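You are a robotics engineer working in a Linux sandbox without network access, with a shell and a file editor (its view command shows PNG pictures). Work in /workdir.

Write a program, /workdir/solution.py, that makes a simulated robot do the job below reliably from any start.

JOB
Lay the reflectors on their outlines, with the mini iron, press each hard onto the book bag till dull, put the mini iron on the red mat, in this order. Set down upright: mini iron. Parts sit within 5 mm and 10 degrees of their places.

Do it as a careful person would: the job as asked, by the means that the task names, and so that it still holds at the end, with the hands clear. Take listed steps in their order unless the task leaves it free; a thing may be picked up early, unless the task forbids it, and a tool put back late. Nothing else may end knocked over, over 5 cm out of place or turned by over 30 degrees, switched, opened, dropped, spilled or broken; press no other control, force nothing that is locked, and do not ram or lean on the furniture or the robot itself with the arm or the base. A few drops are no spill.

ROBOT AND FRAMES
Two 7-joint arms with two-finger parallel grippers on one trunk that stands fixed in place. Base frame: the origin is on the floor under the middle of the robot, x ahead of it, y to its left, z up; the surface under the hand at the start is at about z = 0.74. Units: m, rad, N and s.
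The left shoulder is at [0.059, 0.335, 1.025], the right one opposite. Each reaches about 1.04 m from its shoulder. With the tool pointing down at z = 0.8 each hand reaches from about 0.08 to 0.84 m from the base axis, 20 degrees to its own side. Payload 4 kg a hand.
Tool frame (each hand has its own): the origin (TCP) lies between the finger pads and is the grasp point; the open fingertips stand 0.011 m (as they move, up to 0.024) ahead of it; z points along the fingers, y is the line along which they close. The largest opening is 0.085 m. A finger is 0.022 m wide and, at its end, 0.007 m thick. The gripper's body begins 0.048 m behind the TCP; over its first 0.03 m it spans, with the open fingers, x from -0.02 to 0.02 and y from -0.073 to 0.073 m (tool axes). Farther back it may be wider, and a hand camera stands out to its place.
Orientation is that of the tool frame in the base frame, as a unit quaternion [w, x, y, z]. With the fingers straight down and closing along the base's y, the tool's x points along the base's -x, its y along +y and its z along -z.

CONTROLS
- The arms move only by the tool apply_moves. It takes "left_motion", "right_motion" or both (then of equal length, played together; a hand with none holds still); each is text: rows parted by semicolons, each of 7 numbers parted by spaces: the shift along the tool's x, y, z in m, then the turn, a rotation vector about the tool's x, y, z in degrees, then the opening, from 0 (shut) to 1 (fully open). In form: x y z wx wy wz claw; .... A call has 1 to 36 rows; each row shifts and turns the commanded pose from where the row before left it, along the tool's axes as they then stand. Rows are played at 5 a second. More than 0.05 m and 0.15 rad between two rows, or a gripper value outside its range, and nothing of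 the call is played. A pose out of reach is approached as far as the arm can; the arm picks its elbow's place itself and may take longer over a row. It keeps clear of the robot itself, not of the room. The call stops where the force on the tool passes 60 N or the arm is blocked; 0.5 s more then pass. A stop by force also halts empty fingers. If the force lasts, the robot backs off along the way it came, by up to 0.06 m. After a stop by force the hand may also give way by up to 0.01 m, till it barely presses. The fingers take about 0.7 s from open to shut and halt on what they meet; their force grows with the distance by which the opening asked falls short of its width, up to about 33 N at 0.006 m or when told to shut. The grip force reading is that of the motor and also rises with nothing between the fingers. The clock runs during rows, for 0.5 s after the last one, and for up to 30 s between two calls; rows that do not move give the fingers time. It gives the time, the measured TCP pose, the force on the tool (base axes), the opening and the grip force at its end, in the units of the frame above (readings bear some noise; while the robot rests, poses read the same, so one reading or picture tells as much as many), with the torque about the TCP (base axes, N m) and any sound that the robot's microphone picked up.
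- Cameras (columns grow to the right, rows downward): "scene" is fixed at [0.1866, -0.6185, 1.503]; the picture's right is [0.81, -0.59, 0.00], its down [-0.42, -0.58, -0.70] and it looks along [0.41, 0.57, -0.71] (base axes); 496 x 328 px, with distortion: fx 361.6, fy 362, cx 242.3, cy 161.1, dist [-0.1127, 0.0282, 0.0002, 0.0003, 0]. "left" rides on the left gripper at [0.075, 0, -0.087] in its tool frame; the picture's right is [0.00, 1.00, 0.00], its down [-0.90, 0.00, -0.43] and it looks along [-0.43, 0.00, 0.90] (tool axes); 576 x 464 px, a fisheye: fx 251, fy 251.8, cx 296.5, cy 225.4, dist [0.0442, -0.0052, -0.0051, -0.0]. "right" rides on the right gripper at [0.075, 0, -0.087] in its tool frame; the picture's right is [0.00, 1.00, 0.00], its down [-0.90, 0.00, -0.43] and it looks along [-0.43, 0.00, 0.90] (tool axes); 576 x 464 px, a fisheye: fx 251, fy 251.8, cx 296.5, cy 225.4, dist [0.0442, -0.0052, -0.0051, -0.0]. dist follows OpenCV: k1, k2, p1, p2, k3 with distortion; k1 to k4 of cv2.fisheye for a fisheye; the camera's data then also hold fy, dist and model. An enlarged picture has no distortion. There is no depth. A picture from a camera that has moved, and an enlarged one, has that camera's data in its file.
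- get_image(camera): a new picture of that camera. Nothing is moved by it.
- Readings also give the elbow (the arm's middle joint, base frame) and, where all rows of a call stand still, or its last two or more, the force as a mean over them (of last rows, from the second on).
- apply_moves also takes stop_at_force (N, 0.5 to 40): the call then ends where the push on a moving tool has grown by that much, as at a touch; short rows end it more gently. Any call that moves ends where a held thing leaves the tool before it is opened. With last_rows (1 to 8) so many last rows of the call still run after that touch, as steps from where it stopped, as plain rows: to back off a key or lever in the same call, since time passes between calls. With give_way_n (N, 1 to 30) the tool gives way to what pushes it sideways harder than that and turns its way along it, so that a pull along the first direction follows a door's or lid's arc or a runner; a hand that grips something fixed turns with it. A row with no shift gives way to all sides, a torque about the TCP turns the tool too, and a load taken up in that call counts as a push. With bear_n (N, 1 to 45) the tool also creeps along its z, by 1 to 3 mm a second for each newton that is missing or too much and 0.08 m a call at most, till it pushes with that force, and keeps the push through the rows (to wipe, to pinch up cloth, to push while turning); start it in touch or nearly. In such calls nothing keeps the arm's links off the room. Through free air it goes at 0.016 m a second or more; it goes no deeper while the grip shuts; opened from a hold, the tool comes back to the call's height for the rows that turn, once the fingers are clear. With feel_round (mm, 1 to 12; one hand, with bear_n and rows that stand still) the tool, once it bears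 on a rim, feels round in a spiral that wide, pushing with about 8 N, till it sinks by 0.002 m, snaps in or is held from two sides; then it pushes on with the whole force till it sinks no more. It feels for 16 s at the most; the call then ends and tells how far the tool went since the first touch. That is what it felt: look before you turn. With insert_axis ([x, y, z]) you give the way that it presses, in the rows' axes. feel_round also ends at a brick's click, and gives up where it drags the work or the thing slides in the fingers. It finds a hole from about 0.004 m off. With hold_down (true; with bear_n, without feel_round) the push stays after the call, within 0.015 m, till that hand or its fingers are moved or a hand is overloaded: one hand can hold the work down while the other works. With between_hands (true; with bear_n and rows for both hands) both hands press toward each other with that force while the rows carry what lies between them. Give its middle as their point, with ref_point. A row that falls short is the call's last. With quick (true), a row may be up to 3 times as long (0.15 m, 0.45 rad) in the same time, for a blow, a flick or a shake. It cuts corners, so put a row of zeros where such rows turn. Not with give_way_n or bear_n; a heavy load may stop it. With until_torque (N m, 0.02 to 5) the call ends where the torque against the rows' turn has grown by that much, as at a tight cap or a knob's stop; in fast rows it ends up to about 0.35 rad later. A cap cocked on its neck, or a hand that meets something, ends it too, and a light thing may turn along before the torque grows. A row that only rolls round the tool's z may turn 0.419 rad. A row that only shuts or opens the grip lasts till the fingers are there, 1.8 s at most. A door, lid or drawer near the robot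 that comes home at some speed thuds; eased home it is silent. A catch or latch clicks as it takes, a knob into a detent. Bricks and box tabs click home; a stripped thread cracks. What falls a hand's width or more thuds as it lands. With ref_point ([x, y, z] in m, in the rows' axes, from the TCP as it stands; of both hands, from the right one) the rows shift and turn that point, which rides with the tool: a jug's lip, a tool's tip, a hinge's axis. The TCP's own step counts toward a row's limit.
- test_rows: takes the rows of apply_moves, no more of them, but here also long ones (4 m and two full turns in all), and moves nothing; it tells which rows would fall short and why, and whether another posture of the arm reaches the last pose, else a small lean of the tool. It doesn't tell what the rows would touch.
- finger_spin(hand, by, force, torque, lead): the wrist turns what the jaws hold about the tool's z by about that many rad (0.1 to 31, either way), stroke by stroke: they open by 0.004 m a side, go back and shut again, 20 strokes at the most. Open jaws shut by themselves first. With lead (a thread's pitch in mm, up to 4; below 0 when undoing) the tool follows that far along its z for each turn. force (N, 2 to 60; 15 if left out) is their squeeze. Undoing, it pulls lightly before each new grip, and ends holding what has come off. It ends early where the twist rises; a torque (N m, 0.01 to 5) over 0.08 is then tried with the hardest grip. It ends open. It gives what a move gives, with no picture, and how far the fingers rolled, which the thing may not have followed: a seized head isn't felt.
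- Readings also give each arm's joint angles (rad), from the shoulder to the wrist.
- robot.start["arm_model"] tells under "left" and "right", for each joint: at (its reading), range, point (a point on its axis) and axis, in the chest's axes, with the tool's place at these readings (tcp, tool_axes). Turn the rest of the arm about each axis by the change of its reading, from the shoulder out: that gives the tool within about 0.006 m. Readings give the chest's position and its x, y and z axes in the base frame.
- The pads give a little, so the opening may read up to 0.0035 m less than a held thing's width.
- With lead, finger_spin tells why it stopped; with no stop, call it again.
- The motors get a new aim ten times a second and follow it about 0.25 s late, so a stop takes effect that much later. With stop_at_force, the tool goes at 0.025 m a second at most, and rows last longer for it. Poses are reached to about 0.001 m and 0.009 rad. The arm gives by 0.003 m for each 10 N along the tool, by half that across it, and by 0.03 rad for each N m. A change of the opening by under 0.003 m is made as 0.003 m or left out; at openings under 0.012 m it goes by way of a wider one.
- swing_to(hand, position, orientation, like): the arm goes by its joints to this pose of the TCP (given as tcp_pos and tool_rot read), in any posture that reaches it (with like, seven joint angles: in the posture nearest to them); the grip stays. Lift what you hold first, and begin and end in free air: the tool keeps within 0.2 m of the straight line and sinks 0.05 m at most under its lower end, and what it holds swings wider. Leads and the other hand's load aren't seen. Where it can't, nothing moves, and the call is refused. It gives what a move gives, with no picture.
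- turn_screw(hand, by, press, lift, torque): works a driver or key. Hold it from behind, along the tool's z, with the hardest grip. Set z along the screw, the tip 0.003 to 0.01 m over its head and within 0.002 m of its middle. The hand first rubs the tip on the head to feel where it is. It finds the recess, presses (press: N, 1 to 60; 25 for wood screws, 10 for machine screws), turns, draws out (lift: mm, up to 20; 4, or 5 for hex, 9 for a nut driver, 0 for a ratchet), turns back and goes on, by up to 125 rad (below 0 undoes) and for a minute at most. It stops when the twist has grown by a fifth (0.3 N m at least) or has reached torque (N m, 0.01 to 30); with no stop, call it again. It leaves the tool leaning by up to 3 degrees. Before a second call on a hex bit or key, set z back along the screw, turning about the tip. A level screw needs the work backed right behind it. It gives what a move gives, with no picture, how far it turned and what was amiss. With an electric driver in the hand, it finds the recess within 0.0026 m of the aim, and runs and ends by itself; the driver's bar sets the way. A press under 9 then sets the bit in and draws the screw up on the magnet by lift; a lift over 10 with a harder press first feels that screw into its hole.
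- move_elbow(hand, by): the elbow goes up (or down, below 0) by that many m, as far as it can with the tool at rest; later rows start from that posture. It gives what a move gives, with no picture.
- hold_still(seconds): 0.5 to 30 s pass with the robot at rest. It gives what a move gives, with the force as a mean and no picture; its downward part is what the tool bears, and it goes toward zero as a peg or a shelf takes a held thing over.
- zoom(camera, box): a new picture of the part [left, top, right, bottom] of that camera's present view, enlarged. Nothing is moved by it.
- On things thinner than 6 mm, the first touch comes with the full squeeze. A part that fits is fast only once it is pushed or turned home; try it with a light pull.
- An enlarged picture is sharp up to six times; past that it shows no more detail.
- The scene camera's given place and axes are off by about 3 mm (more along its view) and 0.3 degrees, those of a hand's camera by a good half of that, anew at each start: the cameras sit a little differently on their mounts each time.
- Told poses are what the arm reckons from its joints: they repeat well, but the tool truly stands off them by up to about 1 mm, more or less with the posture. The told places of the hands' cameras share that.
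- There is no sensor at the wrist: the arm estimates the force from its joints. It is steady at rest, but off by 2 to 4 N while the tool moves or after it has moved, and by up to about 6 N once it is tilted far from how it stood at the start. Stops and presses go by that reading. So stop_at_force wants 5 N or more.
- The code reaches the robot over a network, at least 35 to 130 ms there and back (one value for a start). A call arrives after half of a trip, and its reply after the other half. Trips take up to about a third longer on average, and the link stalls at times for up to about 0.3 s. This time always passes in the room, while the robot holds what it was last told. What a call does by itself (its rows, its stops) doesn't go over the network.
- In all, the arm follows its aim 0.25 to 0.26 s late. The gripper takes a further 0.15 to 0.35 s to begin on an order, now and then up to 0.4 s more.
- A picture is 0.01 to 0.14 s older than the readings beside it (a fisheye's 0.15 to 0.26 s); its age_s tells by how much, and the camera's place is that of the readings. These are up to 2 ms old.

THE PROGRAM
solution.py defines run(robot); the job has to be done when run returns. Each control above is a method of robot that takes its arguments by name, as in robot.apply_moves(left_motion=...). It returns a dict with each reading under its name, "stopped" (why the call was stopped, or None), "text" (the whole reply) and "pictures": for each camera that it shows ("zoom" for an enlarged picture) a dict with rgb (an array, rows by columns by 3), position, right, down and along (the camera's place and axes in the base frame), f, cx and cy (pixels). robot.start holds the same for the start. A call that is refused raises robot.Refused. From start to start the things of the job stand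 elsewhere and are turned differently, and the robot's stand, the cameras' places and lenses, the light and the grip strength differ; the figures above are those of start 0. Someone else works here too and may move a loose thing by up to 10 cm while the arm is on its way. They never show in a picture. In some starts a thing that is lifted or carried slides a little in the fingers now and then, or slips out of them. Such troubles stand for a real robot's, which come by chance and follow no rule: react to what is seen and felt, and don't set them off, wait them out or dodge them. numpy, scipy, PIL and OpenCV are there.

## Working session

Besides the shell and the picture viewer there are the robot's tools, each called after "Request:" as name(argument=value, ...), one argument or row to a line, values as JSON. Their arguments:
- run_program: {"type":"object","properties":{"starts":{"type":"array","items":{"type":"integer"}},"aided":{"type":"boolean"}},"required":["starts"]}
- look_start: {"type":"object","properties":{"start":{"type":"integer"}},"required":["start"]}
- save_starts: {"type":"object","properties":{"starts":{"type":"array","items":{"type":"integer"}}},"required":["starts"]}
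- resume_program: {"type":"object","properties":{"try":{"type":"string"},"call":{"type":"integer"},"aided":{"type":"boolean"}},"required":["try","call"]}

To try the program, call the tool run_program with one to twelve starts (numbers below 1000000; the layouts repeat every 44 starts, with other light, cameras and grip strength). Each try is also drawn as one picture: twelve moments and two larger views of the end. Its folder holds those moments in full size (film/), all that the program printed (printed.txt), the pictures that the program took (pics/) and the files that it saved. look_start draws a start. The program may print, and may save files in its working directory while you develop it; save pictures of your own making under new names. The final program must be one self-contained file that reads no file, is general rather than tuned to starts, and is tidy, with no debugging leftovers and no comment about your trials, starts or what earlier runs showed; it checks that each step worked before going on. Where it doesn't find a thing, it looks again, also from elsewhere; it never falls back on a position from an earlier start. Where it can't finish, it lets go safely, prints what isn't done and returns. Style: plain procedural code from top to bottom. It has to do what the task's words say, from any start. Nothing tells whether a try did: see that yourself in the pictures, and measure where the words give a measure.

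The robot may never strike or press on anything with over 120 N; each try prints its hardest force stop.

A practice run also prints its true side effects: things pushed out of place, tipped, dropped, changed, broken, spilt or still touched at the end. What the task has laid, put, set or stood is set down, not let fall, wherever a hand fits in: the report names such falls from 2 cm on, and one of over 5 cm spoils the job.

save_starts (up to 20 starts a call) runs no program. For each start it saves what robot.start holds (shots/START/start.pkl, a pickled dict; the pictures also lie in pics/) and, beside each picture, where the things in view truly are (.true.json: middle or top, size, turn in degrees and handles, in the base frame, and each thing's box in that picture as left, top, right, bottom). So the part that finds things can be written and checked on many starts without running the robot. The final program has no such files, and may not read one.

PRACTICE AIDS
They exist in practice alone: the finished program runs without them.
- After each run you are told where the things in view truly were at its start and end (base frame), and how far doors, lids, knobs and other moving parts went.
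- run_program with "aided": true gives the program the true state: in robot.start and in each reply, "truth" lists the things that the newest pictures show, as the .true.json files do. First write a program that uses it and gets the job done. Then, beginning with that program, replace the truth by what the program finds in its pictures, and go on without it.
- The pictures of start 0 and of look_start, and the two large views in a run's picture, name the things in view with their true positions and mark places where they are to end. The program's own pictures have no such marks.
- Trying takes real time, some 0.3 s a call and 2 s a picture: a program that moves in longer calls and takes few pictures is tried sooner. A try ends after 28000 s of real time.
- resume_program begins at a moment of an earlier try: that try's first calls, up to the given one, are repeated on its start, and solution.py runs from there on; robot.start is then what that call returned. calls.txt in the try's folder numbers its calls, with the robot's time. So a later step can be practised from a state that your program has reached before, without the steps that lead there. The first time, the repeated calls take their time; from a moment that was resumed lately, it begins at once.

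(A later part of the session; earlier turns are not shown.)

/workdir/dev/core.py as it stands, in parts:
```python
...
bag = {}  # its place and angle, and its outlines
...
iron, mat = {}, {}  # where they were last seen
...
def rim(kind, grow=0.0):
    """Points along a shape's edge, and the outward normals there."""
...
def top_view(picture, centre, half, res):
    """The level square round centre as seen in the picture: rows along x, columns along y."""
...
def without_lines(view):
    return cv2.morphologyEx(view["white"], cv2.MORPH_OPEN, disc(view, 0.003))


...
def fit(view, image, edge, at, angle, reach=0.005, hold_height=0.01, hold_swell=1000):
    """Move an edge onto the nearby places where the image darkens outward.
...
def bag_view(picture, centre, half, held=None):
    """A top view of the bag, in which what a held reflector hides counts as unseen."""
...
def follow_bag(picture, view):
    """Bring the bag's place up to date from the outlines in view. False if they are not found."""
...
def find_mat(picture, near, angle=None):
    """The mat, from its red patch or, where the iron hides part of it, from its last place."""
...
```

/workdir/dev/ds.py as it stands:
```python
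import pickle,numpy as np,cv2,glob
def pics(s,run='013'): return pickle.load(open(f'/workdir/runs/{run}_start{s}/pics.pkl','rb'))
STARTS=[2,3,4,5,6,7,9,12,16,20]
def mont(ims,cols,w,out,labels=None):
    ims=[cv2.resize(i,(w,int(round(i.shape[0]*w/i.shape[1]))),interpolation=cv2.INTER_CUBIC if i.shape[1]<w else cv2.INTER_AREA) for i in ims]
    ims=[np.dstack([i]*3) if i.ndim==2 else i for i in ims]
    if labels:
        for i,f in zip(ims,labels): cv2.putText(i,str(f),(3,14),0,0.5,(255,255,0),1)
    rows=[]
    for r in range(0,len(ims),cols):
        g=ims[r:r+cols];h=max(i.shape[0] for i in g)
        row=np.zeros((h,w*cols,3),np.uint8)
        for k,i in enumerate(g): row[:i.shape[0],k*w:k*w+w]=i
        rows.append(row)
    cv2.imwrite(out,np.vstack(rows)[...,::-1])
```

```bash
cd /workdir/runs/015_start0; grep -v "^ *#" log.txt | cut -c1-260 | head -150
```

```text
> find_bag []
  < glimpse [ 0.558 -0.082  0.765] 
  < learn_bag <bag [ 0.634  -0.13    0.7649] 90.0 oooooooo> 
  < learn_bag <bag [ 0.635  -0.131   0.7649] 90.0 oooooooo> 
  > search []
    < follow_bag True <bag [ 0.6351 -0.131   0.7645] 90.0 oooooooo>[([0.654, -0.13, 0.756], -90.0, 0)]
    < judge None <O chevron [ 0.665 -0.185] open t0 p0 miss 0.0 shine 0.00>([0.657, 0.097, 0.757], -90.0, 0)
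    < judge None <O chevron [ 0.665 -0.076] open t0 p0 miss 0.0 shine 0.00>([0.657, 0.097, 0.757], -90.0, 0)
    < judge None <O chevron [ 0.665 -0.131] open t0 p0 miss 0.0 shine 0.00>([0.657, 0.097, 0.757], -90.0, 0)
    < judge None <O dot [ 0.665 -0.245] open t0 p0 miss 0.0 shine 0.00>([0.572, 0.12, 0.757], -90.0, 0)
    < judge None <O dot [ 0.665 -0.017] open t0 p0 miss 0.0 shine 0.00>([0.572, 0.12, 0.757], -90.0, 0)
    < judge None <O bar [ 0.586 -0.131] open t0 p0 miss 0.0 shine 0.00>([0.747, 0.097, 0.757], -90.0, 0)
    < judge None <O bar [ 0.586 -0.036] open t0 p0 miss 0.0 shine 0.00>([0.747, 0.097, 0.757], -90.0, 0)
    < judge None <O bar [ 0.585 -0.225] open t0 p0 miss 0.0 shine 0.00>([0.747, 0.097, 0.757], -90.0, 0)
    < note_spare None []
    < note_spare None [<chevron [0.656  0.0948 0.7587] 269.7 m1.00>, <chevron [0.6563 0.1631 0.759 ] 269.9 m1.00>, <chevron [0.6565 0.2313 0.7583] 269.9 m1.00>, <dot [0.5713 0.2085 0.7585] 90.0 m1.00>, <dot [0.5711 0.1183 0.7589] 90.0 m1.00>, <bar [0.7462 0.16
  < search None 
< find_bag True 
> lay [, <chevron [0.656  0.0948 0.7587] 269.7 m1.00>, <O chevron [ 0.665 -0.185] open t0 p0 miss 0.0 shine 0.00>, [right, 15, 180, 180]]
  > pick_up [, right, <chevron [0.656  0.0948 0.7587] 269.7 m1.00>, 15, 180]
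    < find_again <chevron [0.6577 0.0947 0.7562] 269.8 m1.00> <chevron [0.656  0.0948 0.7587] 269.7 m1.00>([0.657, 0.097, 0.757], -90.0, 0)
  < pick_up True 
  > bring [, right, <O chevron [ 0.665 -0.185] open t1 p0 miss 0.0 shine 0.00>, 180]
    < find_again <chevron [ 0.666  -0.2047  0.7927] 269.2 m0.80> <chevron [ 0.6641 -0.2096  0.7856] 270.4 m0.00>([0.665, -0.207, 0.787], -91.0, 1)
    < follow_bag True <bag [ 0.6379 -0.1327  0.7633] 89.9 oooooooo>[([0.654, -0.13, 0.756], -90.0, 0)]
  < bring True 
  > let_go [, right, 0.7633]
  < let_go True 
  < follow_bag True <bag [ 0.6383 -0.1328  0.7633] 90.0 oooooooo>[([0.654, -0.13, 0.756], -90.0, 0)]
  < judge <chevron [ 0.6682 -0.192   0.7656] 271.6 m1.00> <O chevron [ 0.668 -0.187] open t1 p0 miss 4.9 shine 1.53>([0.667, -0.19, 0.766], -89.0, 0)
  > search [, [ 0.6679 -0.2263  0.8799]]
    < follow_bag True <bag [ 0.6351 -0.131   0.7646] 90.0 oooooooo>[([0.654, -0.13, 0.756], -90.0, 0)]
    < judge <chevron [ 0.6649 -0.1901  0.767 ] 271.4 m1.00> <O chevron [ 0.665 -0.185] open t1 p0 miss 4.8 shine 1.46>([0.667, -0.19, 0.766], -89.0, 0)
    < judge None <O chevron [ 0.665 -0.076] open t0 p0 miss 0.0 shine 0.00>([0.667, -0.19, 0.766], -89.0, 0)
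    < judge None <O chevron [ 0.665 -0.131] open t0 p0 miss 0.0 shine 0.00>([0.667, -0.19, 0.766], -89.0, 0)
    < judge None <O dot [ 0.665 -0.245] open t0 p0 miss 0.0 shine 0.00>([0.572, 0.12, 0.757], -90.0, 0)
    < judge None <O dot [ 0.665 -0.017] open t0 p0 miss 0.0 shine 0.00>([0.572, 0.12, 0.757], -90.0, 0)
    < judge None <O bar [ 0.586 -0.131] open t0 p0 miss 0.0 shine 0.00>([0.747, 0.097, 0.757], -90.0, 0)
    < judge None <O bar [ 0.586 -0.036] open t0 p0 miss 0.0 shine 0.00>([0.747, 0.097, 0.757], -90.0, 0)
    < judge None <O bar [ 0.586 -0.225] open t0 p0 miss 0.0 shine 0.00>([0.747, 0.097, 0.757], -90.0, 0)
    < note_spare None [<chevron [ 0.6652 -0.1908  0.7637] 271.6 m1.00>, <chevron [0.6563 0.1631 0.759 ] 269.9 m1.00>, <chevron [0.6565 0.2313 0.7583] 269.9 m1.00>, <dot [0.5713 0.2085 0.7585] 90.0 m1.00>, <dot [0.5711 0.1183 0.7589] 90.0 m1.00>, <bar [0.7462 0
  < search None 
< lay None 
> lay [, <chevron [ 0.6652 -0.1908  0.7637] 271.6 m1.00>, <O chevron [ 0.665 -0.185] open t1 p0 miss 4.8 shine 1.46>, [right, 0, 180, 180]]
  > pick_up [, right, <chevron [ 0.6652 -0.1908  0.7637] 271.6 m1.00>, 0, 180]
    < find_again <chevron [ 0.6675 -0.1927  0.765 ] 271.1 m1.00> <chevron [ 0.6652 -0.1908  0.7637] 271.6 m1.00>([0.667, -0.19, 0.766], -89.0, 0)
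  < pick_up False 
  > let_go [, right, 0.74]
  < let_go False 
  > search [, [ 0.6671 -0.1819  0.8287]]
    < follow_bag True <bag [ 0.6351 -0.1307  0.7648] 90.0 oooooooo>[([0.654, -0.13, 0.756], -90.0, 0)]
    < judge <chevron [ 0.6648 -0.1898  0.7672] 271.4 m1.00> <O chevron [ 0.665 -0.185] open t2 p0 miss 4.8 shine 1.45>([0.667, -0.19, 0.766], -89.0, 0)
    < judge None <O chevron [ 0.665 -0.076] open t0 p0 miss 0.0 shine 0.00>([0.667, -0.19, 0.766], -89.0, 0)
    < judge None <O chevron [ 0.665 -0.13 ] open t0 p0 miss 0.0 shine 0.00>([0.667, -0.19, 0.766], -89.0, 0)
    < judge None <O dot [ 0.665 -0.245] open t0 p0 miss 0.0 shine 0.00>([0.572, 0.12, 0.757], -90.0, 0)
    < judge None <O dot [ 0.665 -0.017] open t0 p0 miss 0.0 shine 0.00>([0.572, 0.12, 0.757], -90.0, 0)
    < judge None <O bar [ 0.586 -0.13 ] open t0 p0 miss 0.0 shine 0.00>([0.747, 0.097, 0.757], -90.0, 0)
    < judge None <O bar [ 0.586 -0.036] open t0 p0 miss 0.0 shine 0.00>([0.747, 0.097, 0.757], -90.0, 0)
    < judge None <O bar [ 0.585 -0.225] open t0 p0 miss 0.0 shine 0.00>([0.747, 0.097, 0.757], -90.0, 0)
    < note_spare None [<chevron [ 0.6652 -0.1907  0.7634] 271.5 m1.00>, <chevron [0.6563 0.1631 0.759 ] 269.9 m1.00>, <chevron [0.6565 0.2313 0.7583] 269.9 m1.00>, <dot [0.5713 0.2085 0.7585] 90.0 m1.00>, <dot [0.5711 0.1183 0.7589] 90.0 m1.00>, <bar [0.7462 0
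  < search None 
< lay None 
> lay [, <chevron [ 0.6652 -0.1907  0.7634] 271.5 m1.00>, <O chevron [ 0.665 -0.185] open t2 p0 miss 4.8 shine 1.45>, [right, 0, 0, 0]]
  > pick_up [, right, <chevron [ 0.6652 -0.1907  0.7634] 271.5 m1.00>, 0, 0]
    < find_again <chevron [ 0.6675 -0.1875  0.7643] 271.5 m1.00> <chevron [ 0.6652 -0.1907  0.7634] 271.5 m1.00>([0.667, -0.19, 0.766], -89.0, 0)
  < pick_up False 
  > let_go [, right, 0.74]
  < let_go False 
  > search [, [ 0.6685 -0.1771  0.8282]]
    < follow_bag True <bag [ 0.635  -0.1307  0.7645] 90.0 oooooooo>[([0.654, -0.13, 0.756], -90.0, 0)]
    < judge <chevron [ 0.666  -0.1899  0.7669] 271.6 m0.90> <O chevron [ 0.665 -0.185] open t3 p0 miss 5.0 shine 1.45>([0.668, -0.19, 0.766], -89.0, 0)
    < judge None <O chevron [ 0.665 -0.076] open t0 p0 miss 0.0 shine 0.00>([0.668, -0.19, 0.766], -89.0, 0)
    < judge None <O chevron [ 0.665 -0.131] open t0 p0 miss 0.0 shine 0.00>([0.668, -0.19, 0.766], -89.0, 0)
    < judge None <O dot [ 0.665 -0.245] open t0 p0 miss 0.0 shine 0.00>([0.572, 0.12, 0.757], -90.0, 0)
    < judge None <O dot [ 0.665 -0.017] open t0 p0 miss 0.0 shine 0.00>([0.572, 0.12, 0.757], -90.0, 0)
    < judge None <O bar [ 0.585 -0.131] open t0 p0 miss 0.0 shine 0.00>([0.747, 0.097, 0.757], -90.0, 0)
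    < judge None <O bar [ 0.586 -0.036] open t0 p0 miss 0.0 shine 0.00>([0.747, 0.097, 0.757], -90.0, 0)
    < judge None <O bar [ 0.585 -0.225] open t0 p0 miss 0.0 shine 0.00>([0.747, 0.097, 0.757], -90.0, 0)
    < note_spare None [<chevron [ 0.666  -0.19    0.7667] 271.6 m0.90>, <chevron [0.6563 0.1631 0.759 ] 269.9 m1.00>, <chevron [0.6565 0.2313 0.7583] 269.9 m1.00>, <dot [0.5713 0.2085 0.7585] 90.0 m1.00>, <dot [0.5711 0.1183 0.7589] 90.0 m1.00>, <bar [0.7462 0
  < search None 
< lay None 
> lay [, <chevron [ 0.666  -0.19    0.7667] 271.6 m0.90>, <O chevron [ 0.665 -0.185] open t3 p0 miss 5.0 shine 1.45>, [right, 0, 0, 0]]
  > pick_up [, right, <chevron [ 0.666  -0.19    0.7667] 271.6 m0.90>, 0, 0]
    < find_again <chevron [ 0.6684 -0.1882  0.7652] 271.7 m0.90> <chevron [ 0.666  -0.19    0.7667] 271.6 m0.90>([0.668, -0.19, 0.766], -89.0, 0)
  < pick_up False 
  > let_go [, right, 0.74]
  < let_go False 
  > search [, [ 0.6689 -0.1778  0.8283]]
    < follow_bag True <bag [ 0.6353 -0.1308  0.7649] 89.9 oooooooo>[([0.654, -0.13, 0.756], -90.0, 0)]
    < judge <chevron [ 0.6663 -0.1899  0.7673] 271.6 m0.90> <O chevron [ 0.665 -0.185] open t4 p0 miss 5.0 shine 1.45>([0.668, -0.19, 0.766], -89.0, 0)
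    < judge None <O chevron [ 0.665 -0.076] open t0 p0 miss 0.0 shine 0.00>([0.668, -0.19, 0.766], -89.0, 0)
    < judge None <O chevron [ 0.665 -0.131] open t0 p0 miss 0.0 shine 0.00>([0.668, -0.19, 0.766], -89.0, 0)
    < judge None <O dot [ 0.665 -0.245] open t0 p0 miss 0.0 shine 0.00>([0.572, 0.12, 0.757], -90.0, 0)
    < judge None <O dot [ 0.665 -0.017] open t0 p0 miss 0.0 shine 0.00>([0.572, 0.12, 0.757], -90.0, 0)
    < judge None <O bar [ 0.586 -0.131] open t0 p0 miss 0.0 shine 0.00>([0.747, 0.097, 0.757], -90.0, 0)
    < judge None <O bar [ 0.586 -0.036] open t0 p0 miss 0.0 shine 0.00>([0.747, 0.097, 0.757], -90.0, 0)
    < judge None <O bar [ 0.586 -0.225] open t0 p0 miss 0.0 shine 0.00>([0.747, 0.097, 0.757], -90.0, 0)
    < note_spare None [<chevron [ 0.6663 -0.19    0.7669] 271.7 m0.90>, <chevron [0.6563 0.1631 0.759 ] 269.9 m1.00>, <chevron [0.6565 0.2313 0.7583] 269.9 m1.00>, <dot [0.5713 0.2085 0.7585] 90.0 m1.00>, <dot [0.5711 0.1183 0.7589] 90.0 m1.00>, <bar [0.7462 0
  < search None 
< lay None 
> lay [, <chevron [ 0.6663 -0.19    0.7669] 271.7 m0.90>, <O chevron [ 0.665 -0.185] open t4 p0 miss 5.0 shine 1.45>, [left, 30, 0, 0]]
  > pick_up [, left, <chevron [ 0.6663 -0.19    0.7669] 271.7 m0.90>, 30, 0]
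    < find_again <chevron [ 0.6668 -0.1899  0.7672] 271.5 m0.96> <chevron [ 0.6663 -0.19    0.7669] 271.7 m0.90>([0.668, -0.19, 0.766], -89.0, 0)
  < pick_up True 
  > bring [, left, <O chevron [ 0.665 -0.185] open t5 p0 miss 5.0 shine 1.45>, 0]
    < find_again <chevron [ 0.665  -0.1621  0.7804] 270.1 m1.00> <chevron [ 0.665  -0.1609  0.781 ] 270.0 m0.00>([0.666, -0.162, 0.78], -90.0, 0)
    < follow_bag True <bag [ 0.6361 -0.1304  0.7671] 89.9 oooooooo>[([0.654, -0.13, 0.756], -90.0, 0)]
  < bring True 
  > let_go [, left, 0.7671]
  < let_go True 
  < follow_bag True <bag [ 0.6364 -0.1306  0.7682] 89.9 oooooooo>[([0.654, -0.13, 0.756], -90.0, 0)]
  < judge <chevron [ 0.6658 -0.1847  0.7706] 270.2 m1.00> <O chevron [ 0.666 -0.185] laid t5 p0 miss 0.4 shine 1.67>([0.667, -0.185, 0.766], -90.0, 0)
< lay None 
> lay [, <chevron [0.6563 0.1631 0.759 ] 269.9 m1.00>, <O chevron [ 0.666 -0.13 ] open t0 p0 miss 0.0 shine 0.00>, [left, 20, 0, 0]]
  > pick_up [, left, <chevron [0.6563 0.1631 0.759 ] 269.9 m1.00>, 20, 0]
    < find_again <chevron [0.6562 0.1648 0.759 ] 269.9 m1.00> <chevron [0.6563 0.1631 0.759 ] 269.9 m1.00>([0.657, 0.165, 0.757], -90.0, 0)
  < pick_up True 
  > bring [, left, <O chevron [ 0.666 -0.13 ] open t1 p0 miss 0.0 shine 0.00>, 0]
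    < find_again <chevron [ 0.6659 -0.1051  0.7918] 269.9 m0.82> <chevron [ 0.666  -0.1054  0.7931] 269.9 m0.00>([0.667, -0.105, 0.791], -90.0, 0)
    < follow_bag True <bag [ 0.636  -0.1302  0.7676] 89.9 looooooo>[([0.654, -0.13, 0.756], -90.0, 0)]
  < bring True 
  > let_go [, left, 0.7676]
  < let_go True 
  < follow_bag True <bag [ 0.6359 -0.1302  0.768 ] 89.9 looooooo>[([0.654, -0.13, 0.756], -90.0, 0)]
  < judge <chevron [ 0.6652 -0.1297  0.7704] 269.8 m1.00> <O chevron [ 0.666 -0.13 ] laid t1 p0 miss 0.7 shine 1.71>([0.666, -0.13, 0.766], -90.0, 0)
< lay None 
> lay [, <chevron [0.6565 0.2313 0.7583] 269.9 m1.00>, <O chevron [ 0.666 -0.075] open t0 p0 miss 0.0 shine 0.00>, [left, 10, 0, 0]]
  > pick_up [, left, <chevron [0.6565 0.2313 0.7583] 269.9 m1.00>, 10, 0]
    < find_again <chevron [0.6563 0.2326 0.7594] 269.9 m1.00> <chevron [0.6565 0.2313 0.7583] 269.9 m1.00>([0.657, 0.233, 0.757], -90.0, 0)
  < pick_up True 
  > bring [, left, <O chevron [ 0.666 -0.075] open t1 p0 miss 0.0 shine 0.00>, 0]
    < find_again <chevron [ 0.6662 -0.0497  0.789 ] 269.7 m0.94> <chevron [ 0.6656 -0.0499  0.7939] 269.8 m0.00>([0.667, -0.05, 0.788], -90.0, 0)
    < follow_bag True <bag [ 0.6359 -0.1302  0.7676] 89.8 lolooooo>[([0.654, -0.13, 0.756], -90.0, 0)]
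  < bring True 
  > let_go [, left, 0.7676]
  < let_go True 
  < follow_bag True <bag [ 0.636  -0.1301  0.768 ] 89.9 lolooooo>[([0.654, -0.13, 0.756], -90.0, 0)]
  < judge <chevron [ 0.6661 -0.0758  0.7704] 269.8 m1.00> <O chevron [ 0.666 -0.075] laid t1 p0 miss 0.5 shine 1.71>([0.667, -0.076, 0.766], -90.0, 0)
< lay None 
> lay [, <dot [0.5711 0.1183 0.7589] 90.0 m1.00>, <O dot [ 0.666 -0.244] open t0 p0 miss 0.0 shine 0.00>, [right, 0, 0, 300]]
  > pick_up [, right, <dot [0.5711 0.1183 0.7589] 90.0 m1.00>, 0, 0]
    < find_again <dot [0.5727 0.1167 0.7547] 89.9 m1.00> <dot [0.5711 0.1183 0.7589] 90.0 m1.00>([0.572, 0.12, 0.757], -90.0, 0)
  < pick_up True 
  > bring [, right, <O dot [ 0.666 -0.244] open t1 p0 miss 0.0 shine 0.00>, 300]
    < find_again None <dot [ 0.6436 -0.2565  0.789 ] 29.9 m0.00>([0.646, -0.254, 0.79], -150.0, 0)
    < follow_bag True <bag [ 0.6361 -0.1329  0.7635] 90.0 lllooooo>[([0.654, -0.13, 0.756], -90.0, 0)]
  < bring True 
  > let_go [, right, 0.7635]
  < let_go True 
  < follow_bag True <bag [ 0.6357 -0.1329  0.764 ] 90.0 lllooooo>[([0.654, -0.13, 0.756], -90.0, 0)]
```

View /workdir/runs/015_start0/film.png

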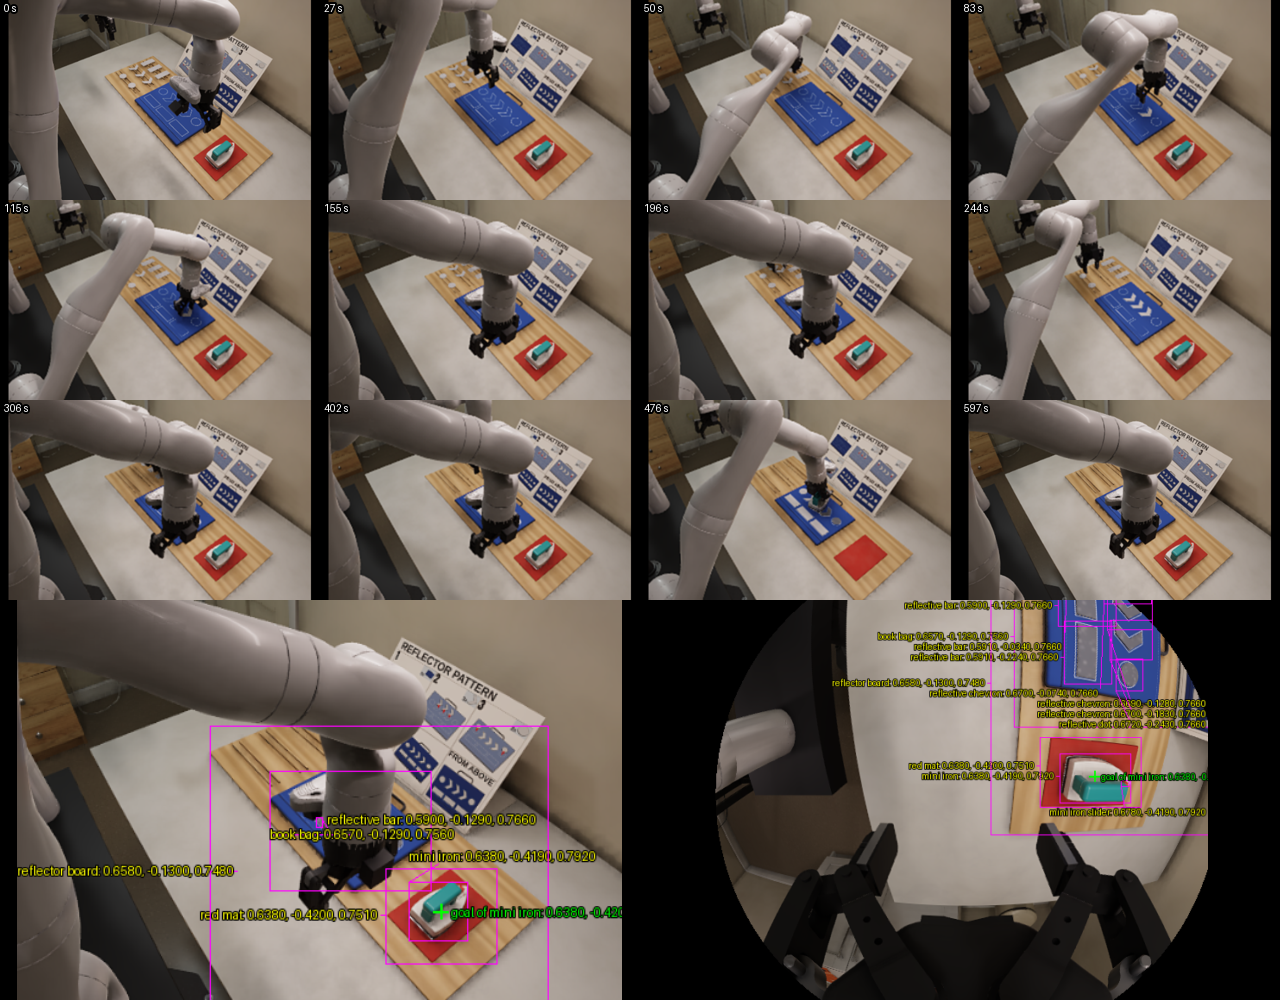

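```bash
cd /workdir/runs/015_start0; grep -n "pick_up\|find_again" log.txt | cut -c1-200 | tail -42; echo; awk '/> pick_up/{n++} n==2||n==3||n==5' log.txt | grep "#" | cut -c1-190 | awk 'NR<=10 || (NR>=17 && NR<=25)'
```

```text
142:    < find_again <chevron [ 0.6684 -0.1882  0.7652] 271.7 m0.90> <chevron [ 0.666  -0.19    0.7667] 271.6 m0.90>([0.668, -0.19, 0.766], -89.0, 0)
147:  < pick_up False 
169:  > pick_up [, left, <chevron [ 0.6663 -0.19    0.7669] 271.7 m0.90>, 30, 0]
173:    # 71 zoom {'camera': 'left', 'box': [211, 154, 385, 327]} pic 15 pick_up
174:    < find_again <chevron [ 0.6668 -0.1899  0.7672] 271.5 m0.96> <chevron [ 0.6663 -0.19    0.7669] 271.7 m0.90>([0.668, -0.19, 0.766], -89.0, 0)
179:  < pick_up True 
184:    < find_again <chevron [ 0.665  -0.1621  0.7804] 270.1 m1.00> <chevron [ 0.665  -0.1609  0.781 ] 270.0 m0.00>([0.666, -0.162, 0.78], -90.0, 0)
199:  > pick_up [, left, <chevron [0.6563 0.1631 0.759 ] 269.9 m1.00>, 20, 0]
202:    # 87 zoom {'camera': 'left', 'box': [208, 140, 387, 320]} pic 18 pick_up
203:    < find_again <chevron [0.6562 0.1648 0.759 ] 269.9 m1.00> <chevron [0.6563 0.1631 0.759 ] 269.9 m1.00>([0.657, 0.165, 0.757], -90.0, 0)
208:  < pick_up True 
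213:    < find_again <chevron [ 0.6659 -0.1051  0.7918] 269.9 m0.82> <chevron [ 0.666  -0.1054  0.7931] 269.9 m0.00>([0.667, -0.105, 0.791], -90.0, 0)
228:  > pick_up [, left, <chevron [0.6565 0.2313 0.7583] 269.9 m1.00>, 10, 0]
231:    # 103 zoom {'camera': 'left', 'box': [202, 123, 388, 309]} pic 21 pick_up
232:    < find_again <chevron [0.6563 0.2326 0.7594] 269.9 m1.00> <chevron [0.6565 0.2313 0.7583] 269.9 m1.00>([0.657, 0.233, 0.757], -90.0, 0)
237:  < pick_up True 
242:    < find_again <chevron [ 0.6662 -0.0497  0.789 ] 269.7 m0.94> <chevron [ 0.6656 -0.0499  0.7939] 269.8 m0.00>([0.667, -0.05, 0.788], -90.0, 0)
257:  > pick_up [, right, <dot [0.5711 0.1183 0.7589] 90.0 m1.00>, 0, 0]
261:    # 120 zoom {'camera': 'right', 'box': [203, 127, 390, 313]} pic 24 pick_up
262:    < find_again <dot [0.5727 0.1167 0.7547] 89.9 m1.00> <dot [0.5711 0.1183 0.7589] 90.0 m1.00>([0.572, 0.12, 0.757], -90.0, 0)
267:  < pick_up True 
272:    < find_again None <dot [ 0.6436 -0.2565  0.789 ] 29.9 m0.00>([0.646, -0.254, 0.79], -150.0, 0)
287:  > pick_up [, left, <dot [0.5713 0.2085 0.7585] 90.0 m1.00>, 0, 180]
291:    # 137 zoom {'camera': 'left', 'box': [205, 127, 390, 313]} pic 27 pick_up
292:    < find_again <dot [0.5712 0.2101 0.759 ] 90.0 m1.00> <dot [0.5713 0.2085 0.7585] 90.0 m1.00>([0.572, 0.21, 0.757], -90.0, 0)
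297:  < pick_up True 
302:    < find_again <dot [ 0.6447 -0.0067  0.7855] 150.0 m0.88> <dot [ 0.6436 -0.0059  0.7884] 149.6 m0.00>([0.645, -0.005, 0.782], -30.0, 0)
317:  > pick_up [, left, <bar [0.7458 0.0949 0.7599] -0.2 m1.00>, 15, 0]
320:    # 153 zoom {'camera': 'left', 'box': [208, 104, 387, 283]} pic 30 pick_up
321:    < find_again <bar [0.7457 0.0953 0.7593] -0.2 m1.00> <bar [0.7458 0.0949 0.7599] -0.2 m1.00>([0.747, 0.097, 0.757], -90.0, 0)
326:  < pick_up True 
331:    < find_again <bar [ 0.5845 -0.2009  0.7945] -91.2 m0.79> <bar [ 0.5857 -0.1998  0.7949] -90.7 m0.00>([0.585, -0.201, 0.792], 179.0, 0)
346:  > pick_up [, left, <bar [0.7462 0.1628 0.7596] -0.1 m1.00>, 0, 0]
349:    # 169 zoom {'camera': 'left', 'box': [199, 78, 394, 273]} pic 33 pick_up
350:    < find_again <bar [0.7469 0.1632 0.7596] -0.4 m1.00> <bar [0.7462 0.1628 0.7596] -0.1 m1.00>([0.748, 0.165, 0.757], -90.0, 0)
355:  < pick_up True 
360:    < find_again <bar [ 0.5841 -0.1063  0.7936] -89.7 m0.93> <bar [ 0.5841 -0.106   0.7944] -90.0 m0.00>([0.585, -0.106, 0.791], -180.0, 0)
375:  > pick_up [, left, <bar [0.7461 0.2307 0.7597] -0.3 m1.00>, 0, 0]
378:    # 185 zoom {'camera': 'left', 'box': [200, 78, 396, 273]} pic 36 pick_up
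379:    < find_again <bar [0.7464 0.2312 0.7595] -0.2 m1.00> <bar [0.7461 0.2307 0.7597] -0.3 m1.00>([0.747, 0.233, 0.757], -90.0, 0)
384:  < pick_up True 
389:    < find_again <bar [ 0.587  -0.0602  0.7939] 89.8 m0.74> <bar [ 0.5862 -0.0611  0.7936] 89.4 m0.00>([0.587, -0.059, 0.791], 0.0, 0)

    # 32 t=82.8 apply right [0.6643, -0.1896, 0.8795] o 0.07 F [-1.3, 0.9, -0.2] q [ 0.   0.9 -0.5  1.   0.4  1.3  1.2]  
    # 33 t=84.2 apply right [0.6654, -0.1908, 0.814] o 0.07 F [-0.7, 0.9, -1.0] q [ 0.   1.  -0.5  1.1  0.4  1.1  1.1]  
    # 34 zoom {'camera': 'right', 'box': [204, 144, 388, 328]} pic 9 pick_up
    # 35 t=85.8 apply right [0.6672, -0.1823, 0.7969] o 0.07 F [-0.5, 0.6, -1.1] q [ 0.   1.  -0.5  1.1  0.4  1.1  1.1]  
    # 36 t=87.7 apply right [0.6679, -0.1824, 0.7816] o 0.07 F [-1.9, 1.1, 0.6] q [ 0.   1.1 -0.4  1.1  0.4  1.1  1.1] {'stop_at_force': 6} stopped in row 7 (right hand): the force on the to
    # 37 t=91.0 apply right [0.6669, -0.182, 0.7846] o 0.058 F [-1.5, 1.5, 1.4] q [ 0.   1.1 -0.4  1.1  0.4  1.1  1.1] {'bear_n': 8} stopped in row 8 (right hand): the held thing left the to
    # 38 t=92.2 apply right [0.6679, -0.182, 0.7983] o 0.0493 F [-0.2, 1.9, -0.9] q [ 0.   1.  -0.4  1.1  0.4  1.1  1.1]  
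    # 39 t=94.7 apply right [0.668, -0.1819, 0.7985] o 0.068 F [-0.2, 1.9, -0.9] q [ 0.   1.  -0.4  1.1  0.4  1.1  1.1]  
    # 40 t=95.9 apply right [0.6671, -0.1819, 0.8287] o 0.068 F [-0.8, 1.3, -0.6] q [ 0.   1.  -0.5  1.1  0.4  1.2  1.1]  
    # 41 t=97.3 apply right [0.6673, -0.1821, 0.8799] o 0.0853 F [-0.5, 1.1, -0.5] q [ 0.   0.9 -0.5  1.   0.4  1.3  1.1]  
    # 48 t=111.9 apply right [0.6681, -0.177, 0.7815] o 0.07 F [-1.1, 0.8, 1.8] q [ 0.3  1.   0.2  1.1 -0.2  1.1 -1.7] {'stop_at_force': 6} stopped in row 6 (right hand): the force on the to
    # 49 t=115.1 apply right [0.6683, -0.1769, 0.7847] o 0.0568 F [-1.7, 0.8, 0.9] q [ 0.3  1.   0.2  1.1 -0.2  1.1 -1.7] {'bear_n': 8} stopped in row 8 (right hand): the held thing left the
    # 50 t=116.3 apply right [0.6682, -0.177, 0.7993] o 0.0488 F [-1.5, 0.5, -1.7] q [ 0.3  1.   0.2  1.1 -0.2  1.1 -1.7]  
    # 51 t=118.6 apply right [0.6685, -0.177, 0.7992] o 0.068 F [-1.6, 0.5, -1.2] q [ 0.3  1.   0.2  1.1 -0.2  1.1 -1.7]  
    # 52 t=119.8 apply right [0.6685, -0.1771, 0.8282] o 0.068 F [-1.4, -0.3, -1.6] q [ 0.3  0.9  0.2  1.1 -0.2  1.1 -1.7]  
    # 53 t=121.2 apply right [0.668, -0.1772, 0.8807] o 0.0853 F [-1.1, 1.5, -1.2] q [ 0.3  0.9  0.2  1.  -0.2  1.3 -1.7]  
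    # 54 t=125.6 apply right [0.5764, -0.1303, 0.9714] o 0.0853 F [-2.0, 1.1, -0.5] q [ 0.3  0.6 -0.1  1.3  0.1  1.2 -0.5]  
    # 55 zoom {'camera': 'right', 'box': [154, 0, 438, 283]} pic 12 look_down
    # 68 t=154.9 apply right [0.4193, -0.3789, 0.98] o 0.0853 F [-0.7, 0.1, -1.5] q [-0.5  0.2 -0.4  1.8  0.1  1.1  1.6]  
```

```bash
cd /workdir/runs/015_start0; awk '/glimpse/{n++} n>=2' log.txt | grep -v "^ *#" | cut -c1-230 | tail -75
```

```text
  < judge <bar [ 0.5881 -0.0364  0.7706] 90.3 m1.00> <O bar [ 0.587 -0.036] laid t1 p0 miss 0.6 shine 1.54>([0.588, -0.035, 0.766], 0.0, 0)
< lay None 
> search []
  < follow_bag True <bag [ 0.6361 -0.1321  0.7689] 89.9 llllllll>[([0.654, -0.13, 0.756], -90.0, 0)]
  < judge <chevron [ 0.6655 -0.1861  0.7713] 270.4 m1.00> <O chevron [ 0.666 -0.186] laid t5 p0 miss 0.4 shine 1.45>([0.667, -0.185, 0.766], -90.0, 0)
  < judge <chevron [ 0.6662 -0.0778  0.7713] 269.9 m1.00> <O chevron [ 0.666 -0.077] laid t1 p0 miss 0.6 shine 1.45>([0.667, -0.076, 0.766], -90.0, 0)
  < judge <chevron [ 0.6654 -0.1316  0.7713] 269.8 m1.00> <O chevron [ 0.666 -0.132] laid t1 p0 miss 0.6 shine 1.46>([0.666, -0.13, 0.766], -90.0, 0)
  < judge <dot [ 0.6679 -0.2453  0.7713] 89.9 m0.88> <O dot [ 0.666 -0.246] laid t1 p0 miss 2.3 shine 1.38>([0.669, -0.244, 0.766], -150.0, 0)
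  < judge <dot [ 0.6655 -0.0188  0.7713] 89.9 m1.00> <O dot [ 0.666 -0.018] laid t1 p0 miss 1.0 shine 1.39>([0.666, -0.016, 0.766], -30.0, 0)
  < judge <bar [ 0.5854 -0.1333  0.7713] 89.7 m1.00> <O bar [ 0.587 -0.132] laid t1 p0 miss 2.0 shine 1.40>([0.587, -0.13, 0.766], 180.0, 0)
  < judge <bar [ 0.5876 -0.0378  0.7713] 90.1 m0.97> <O bar [ 0.587 -0.038] laid t1 p0 miss 0.8 shine 1.41>([0.588, -0.035, 0.766], 0.0, 0)
  < judge <bar [ 0.5868 -0.2262  0.7713] 89.9 m0.87> <O bar [ 0.586 -0.226] laid t1 p0 miss 0.5 shine 1.39>([0.588, -0.225, 0.766], -180.0, 0)
  < note_spare None []
< search None 
< glimpse [ 0.638 -0.42   0.754] 
< find_mat < [ 0.6352 -0.4208  0.747 ] 179.9 m1.00> [([0.637, -0.42, 0.751], 0.0, 0)]
> grasp_iron []
  < find_iron < [ 0.6198 -0.4208  0.7528] 359.9 m0.00> [([0.641, -0.42, 0.792], 0.0, 0)]
  < plan_iron [right, 15, 0] 
  < find_iron < [ 0.6214 -0.4213  0.7516] 360.0 m0.00> [([0.641, -0.42, 0.792], 0.0, 0)]
  > grip_handle [, right, 0.8095]
  < grip_handle None 
< grasp_iron None 
> press [, right, <O dot [ 0.666 -0.246] laid t1 p0 miss 2.3 shine 1.38>, 270]
  < check_hold None <iron [ 0.657  -0.2448  0.8137] 359.5 m0.00>[-0.0183 -0.0004  0.0564][([0.676, -0.245, 0.853], 0.0, 0)]
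  < follow_bag True <bag [ 0.6364 -0.132   0.7635] 90.0 llllllll>[([0.654, -0.13, 0.756], -90.0, 0)]
< press True 
> press [, right, <O chevron [ 0.666 -0.186] laid t5 p0 miss 0.4 shine 1.45>, 105]
  < check_hold None <iron [ 0.6581 -0.1894  0.8084] 375.7 m0.00>[-0.0191  0.0006  0.0568][([0.677, -0.183, 0.848], 15.0, 0)]
  < follow_bag True <bag [ 0.6371 -0.1316  0.7636] 90.0 llllllll>[([0.655, -0.13, 0.756], -90.0, 0)]
< press True 
> press [, right, <O chevron [ 0.667 -0.131] laid t1 p0 miss 0.6 shine 1.46>, 105]
  < check_hold None <iron [ 0.6583 -0.1339  0.8082] 374.9 m0.00>[-0.0193  0.0002  0.0575][([0.677, -0.128, 0.848], 15.0, 1)]
  < follow_bag True <bag [ 0.6374 -0.1312  0.764 ] 90.0 llllllll>[([0.655, -0.13, 0.756], -90.0, 0)]
< press True 
> press [, right, <O chevron [ 0.667 -0.076] laid t1 p0 miss 0.6 shine 1.45>, 105]
  < check_hold None <iron [ 0.6594 -0.0787  0.8081] 375.7 m0.00>[-0.0202  0.0006  0.0577][([0.679, -0.072, 0.849], 15.0, 2)]
  < follow_bag True <bag [ 0.6375 -0.1306  0.7641] 90.0 llllllll>[([0.655, -0.13, 0.756], -90.0, 0)]
< press True 
> press [, right, <O dot [ 0.667 -0.016] laid t1 p0 miss 1.0 shine 1.39>, 285]
  < check_hold None <iron [ 0.661 -0.018  0.807] 374.8 m0.00>[-0.0199  0.0005  0.059 ][([0.68, -0.012, 0.849], 15.0, 2)]
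  < follow_bag True <bag [ 0.6378 -0.1299  0.7642] 90.1 llllllll>[([0.655, -0.13, 0.756], -90.0, 0)]
< press True 
> press [, right, <O bar [ 0.588 -0.035] laid t1 p0 miss 0.8 shine 1.41>, 0]
  < check_hold None <iron [ 0.5885 -0.0429  0.8079] 450.0 m0.00>[-0.0205  0.0003  0.0593][([0.588, -0.023, 0.85], 90.0, 2)]
  < follow_bag True <bag [ 0.6395 -0.1305  0.7641] 90.4 llllllll>[([0.656, -0.129, 0.756], -90.0, 0)]
< press True 
> press [, right, <O bar [ 0.59  -0.131] laid t1 p0 miss 2.0 shine 1.40>, 0]
  < check_hold None <iron [ 0.5906 -0.1377  0.8062] 450.5 m0.00>[-0.0202  0.0002  0.0595][([0.59, -0.118, 0.848], 91.0, 1)]
  < follow_bag True <bag [ 0.6394 -0.1312  0.7636] 90.1 llllllll>[([0.656, -0.129, 0.756], -90.0, 0)]
< press True 
> press [, right, <O bar [ 0.59  -0.225] laid t1 p0 miss 0.5 shine 1.39>, 0]
  < check_hold None <iron [ 0.5895 -0.2324  0.8057] 449.6 m0.00>[-0.0198 -0.      0.0595][([0.589, -0.212, 0.848], 90.0, 1)]
  < follow_bag True <bag [ 0.6399 -0.1317  0.7638] 90.0 llllllll>[([0.657, -0.129, 0.756], -90.0, 0)]
< press True 
< follow_bag True <bag [ 0.6391 -0.1306  0.7686] 89.9 llllllll>[([0.657, -0.129, 0.756], -90.0, 0)]
< judge <chevron [ 0.6686 -0.1845  0.771 ] 270.2 m1.00> <O chevron [ 0.669 -0.185] dull t5 p1 miss 0.5 shine 0.74>([0.67, -0.183, 0.766], -90.0, 0)
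< judge <chevron [ 0.6692 -0.0764  0.771 ] 269.9 m1.00> <O chevron [ 0.669 -0.076] dull t1 p1 miss 0.6 shine 0.75>([0.67, -0.074, 0.766], -90.0, 0)
< judge <chevron [ 0.6685 -0.13    0.771 ] 269.8 m1.00> <O chevron [ 0.669 -0.13 ] dull t1 p1 miss 0.6 shine 0.75>([0.669, -0.128, 0.766], -90.0, 0)
< judge <dot [ 0.6712 -0.2435  0.771 ] 89.9 m0.78> <O dot [ 0.669 -0.245] dull t1 p1 miss 2.7 shine 0.74>([0.672, -0.243, 0.766], -150.0, 0)
< judge <dot [ 0.6688 -0.0173  0.771 ] 89.9 m1.00> <O dot [ 0.669 -0.016] dull t1 p1 miss 0.9 shine 0.74>([0.669, -0.014, 0.766], -30.0, 0)
< judge <bar [ 0.5883 -0.132   0.771 ] 89.7 m1.00> <O bar [ 0.59 -0.13] dull t1 p1 miss 2.1 shine 0.73>([0.59, -0.129, 0.766], 180.0, 0)
< judge <bar [ 0.5921 -0.0351  0.771 ] 90.0 m1.00> <O bar [ 0.59  -0.036] dull t1 p1 miss 2.3 shine 0.72>([0.591, -0.034, 0.766], 1.0, 0)
< judge <bar [ 0.5899 -0.2267  0.771 ] 89.8 m0.87> <O bar [ 0.589 -0.224] dull t1 p1 miss 2.3 shine 0.72>([0.591, -0.224, 0.766], -180.0, 0)
< note_spare None []
> put_iron_back []
  < check_hold None <iron [ 0.6167 -0.4218  0.7891] 360.2 m0.00>[-0.0195  0.0006  0.0596][([0.636, -0.421, 0.831], 0.0, 0)]
  < find_mat < [ 0.6363 -0.421   0.7467] 179.9 m0.73> [([0.638, -0.42, 0.751], 0.0, 0)]
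  > let_go [, right, 0.7467]
  < let_go True 
  > iron_on_mat []
    < find_iron < [ 0.6171 -0.42    0.7531] 359.9 m0.00> [([0.638, -0.419, 0.792], 0.0, 0)]
    < find_mat < [ 0.6358 -0.421   0.747 ] 179.9 m1.00> [([0.638, -0.42, 0.751], 0.0, 0)]
  < iron_on_mat True 
< put_iron_back True 
```

```bash
cd /workdir/dev; cat > dbg.py <<'E'
import pickle,glob,copy,numpy as np,cv2,sys
sys.path.insert(0,'/workdir/dev')
import core
from core import *
from ds import mont
np.set_printoptions(precision=1,suppress=True,linewidth=220)
def load(run):
    P=pickle.load(open(f'/workdir/runs/{run}/pics.pkl','rb'))
    for p in P: p['raw']=p['rgb'];p['rgb']=p['rgb']*p['gains'];p['run']=run
    return P
def state(p):
    bag.clear();bag.update(copy.deepcopy(p['bag']));mat.clear();mat.update(p['mat'])
def tr(p,k): return [t for t in p['truth'] if t['name']==k and 'centre' in t]
def u8(x): return np.uint8(np.clip(x,0,255))
E
python - <<'E'
from dbg import *
P=load('015_start0')
B=[p for p in P if p['tag']=='bring']
mont([u8(p['rgb']) for p in B[:6]],3,520,'a.png')
E
```

```text
(no output)
```

View /workdir/dev/a.png

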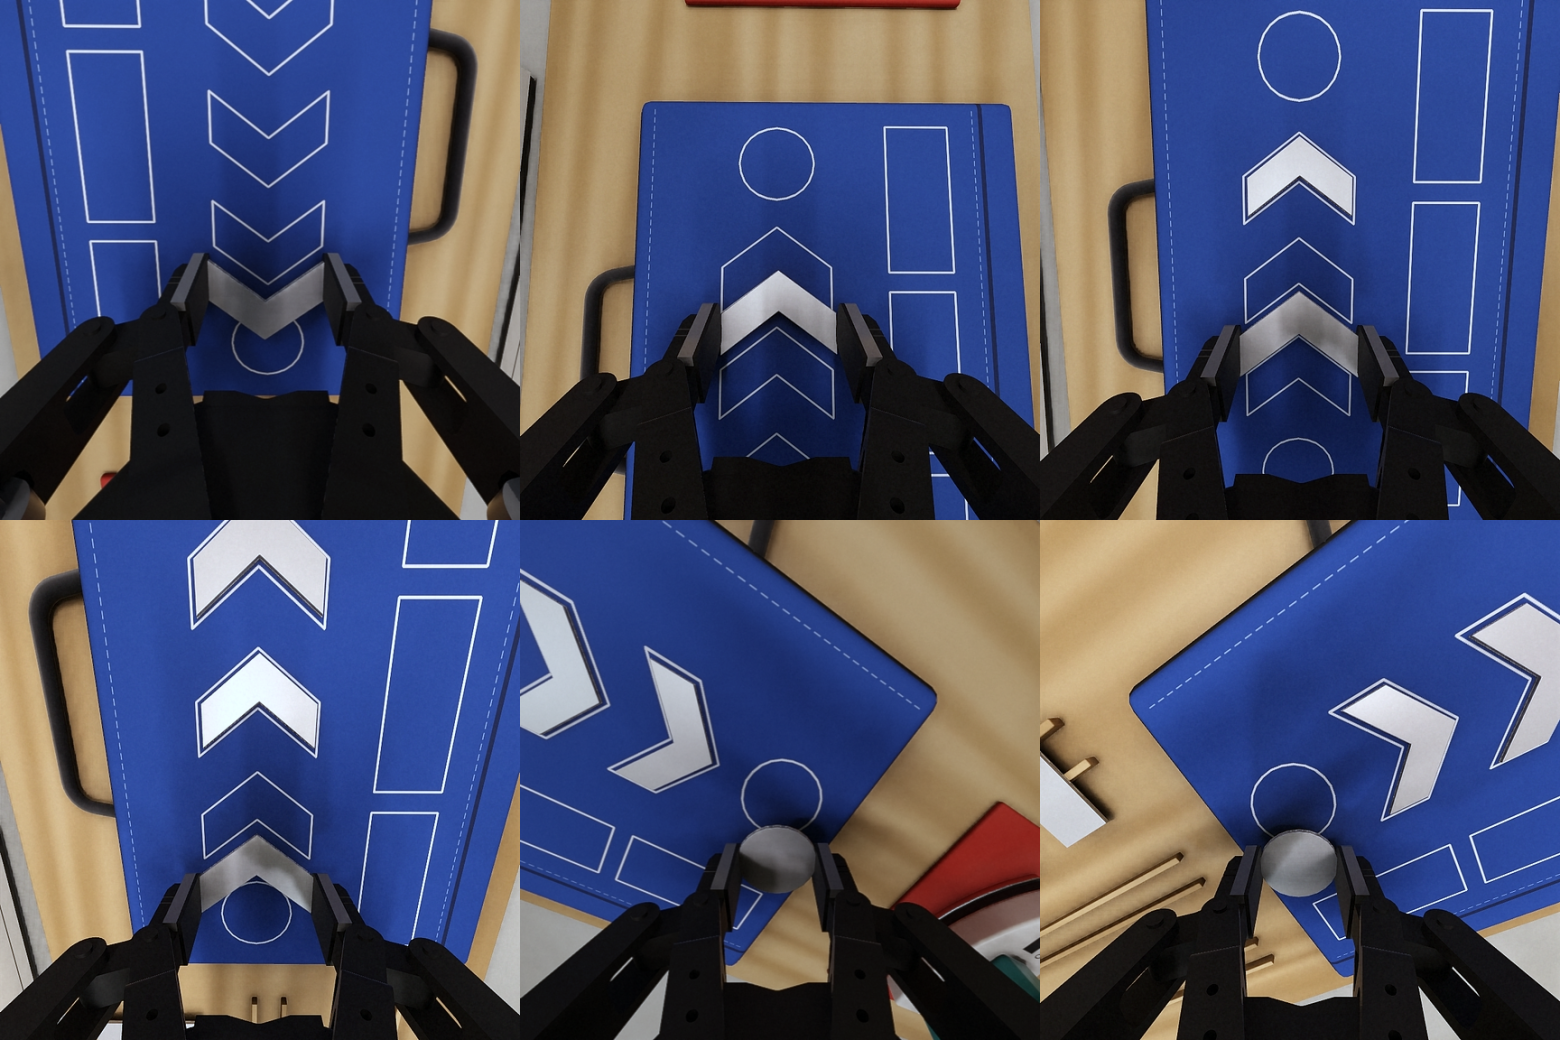

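```bash
cd /workdir/dev; python - <<'E'
from dbg import *
P=load('015_start0')
for p in P:
    if p['tag']=='bring':
        state(p);part=p['held'][p['hand']];k=part['kind']
        view=top_view(p,part['at'],0.06,0.0003);im=without_lines(view);o=[]
        t=min(tr(p,'reflective '+k),key=lambda t:np.linalg.norm(t['centre']-part['at']))
        follow_bag(p,bag_view(p,part['at'],0.15,part));b=np.array(tr(p,'book bag')[0]['centre'])+[-0.017,0,0.009];bias=bag['at']-b
        for hh in(0.01,3,20,1000):
            f=fit(view,im,rim(k),part['at'],part['angle'],0.006,hh);o.append(f"{(f['at']-t['centre']-bias-[0,0,0.0012])*1000} {f['match']:.2f}")
        print(k[:3],p['hand'][0],(part['at']-t['centre']-bias-[0,0,0.0012])*1000,'|',*o)
for p in P:
    if p['tag'] in('look_down','put_iron_back') and (m:=find_mat(p,np.array([0.637,-0.42,0.754]))):
        view=top_view(p,np.array([0.637,-0.42,0.754]),0.13,0.0005);r,g,b=np.moveaxis(view['rgb'],-1,0);o=[]
        for im in(np.maximum(r/g-1,0.5)*(r>30),np.maximum((r-g)/(r+g),0.15)*(r>30),np.maximum(1-g/r,0.25)*(r>30)):
            f=fit(view,np.float32(im),rim('mat'),np.array([0.637,-0.42,0.754]),0,0.012,0.3);o.append(f"{(f['at']-tr(p,'red mat')[0]['centre']-[0,0,0.003])*1000} {f['match']:.2f}")
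        print(p['tag'],*o)
E
```

```text
che r [-1.7  0.  -0.9] | [0.1 4.8 5.8] 0.80 [-0.6  1.5  0.1] 0.68 [ 1.   1.1 -0.9] 0.72 [ 1.   0.9 -0.9] 0.74
che l [-0.2  1.4 -2.3] | [-0.1  0.3 -3.2] 1.00 [-0.1  0.3 -2.9] 1.00 [-0.1  0.3 -2.5] 1.00 [-0.1  0.3 -2.3] 1.00
che l [ 0.1 -0.2 -1.7] | [-0.1  0.  -3.3] 0.80 [-0.1  0.  -3. ] 0.80 [-0.2 -0.1 -2.2] 0.76 [-0.1 -0.2 -1.7] 0.80
che l [-0.4  0.2  2.1] | [ 0.3  0.6 -3.1] 0.94 [ 0.3 -0.7  1.4] 0.80 [ 0.3 -0.9  2. ] 0.80 [ 0.3 -0.9  2.1] 0.80
dot r [-1.4  0.4 -0.8] | [1.6 2.6 1.4] 0.70 [ 0.9  2.  -0.1] 0.75 [ 0.5  1.6 -0.6] 0.65 [ 0.8  1.7 -0.8] 0.70
dot l [-0.6 -0.3  2.5] | [ 0.1 -1.  -0.9] 0.82 [ 1.7 -1.7  1.2] 0.80 [ 2.4 -2.   2.2] 0.72 [ 2.7 -1.6  2.5] 0.72
bar l [ 2.   2.7 -0.5] | [ 0.7  1.6 -1. ] 0.79 [ 0.7  1.6 -0.9] 0.81 [ 0.7  1.5 -0.7] 0.79 [ 0.7  1.4 -0.5] 0.79
bar l [ 0.6  1.1 -0.1] | [ 0.7  0.8 -1. ] 0.93 [ 0.6  0.7 -0.8] 0.93 [ 0.6  0.6 -0.6] 0.93 [ 0.7  0.5 -0.1] 0.91
bar l [-0.2 -1.8 -1.7] | [ 0.5 -0.9 -1.4] 0.74 [ 0.5 -0.9 -1.6] 0.74 [ 0.5 -0.9 -1.6] 0.74 [ 0.5 -0.9 -1.7] 0.74
look_down [-1.8 -0.8 -7. ] 1.00 [-1.9 -0.8 -5.8] 1.00 [-2.  -0.8 -5.1] 1.00
look_down [-1.6 -1.1 -7.2] 1.00 [-1.5 -1.1 -6.1] 1.00 [-1.6 -1.1 -5.2] 1.00
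look_down [-2.  -1.2 -6.8] 1.00 [-2.1 -1.2 -5.6] 1.00 [-2.1 -1.2 -5.2] 1.00
look_down [-2.2 -1.  -7. ] 1.00 [-2.2 -1.  -5.9] 1.00 [-2.1 -1.  -5.2] 1.00
```

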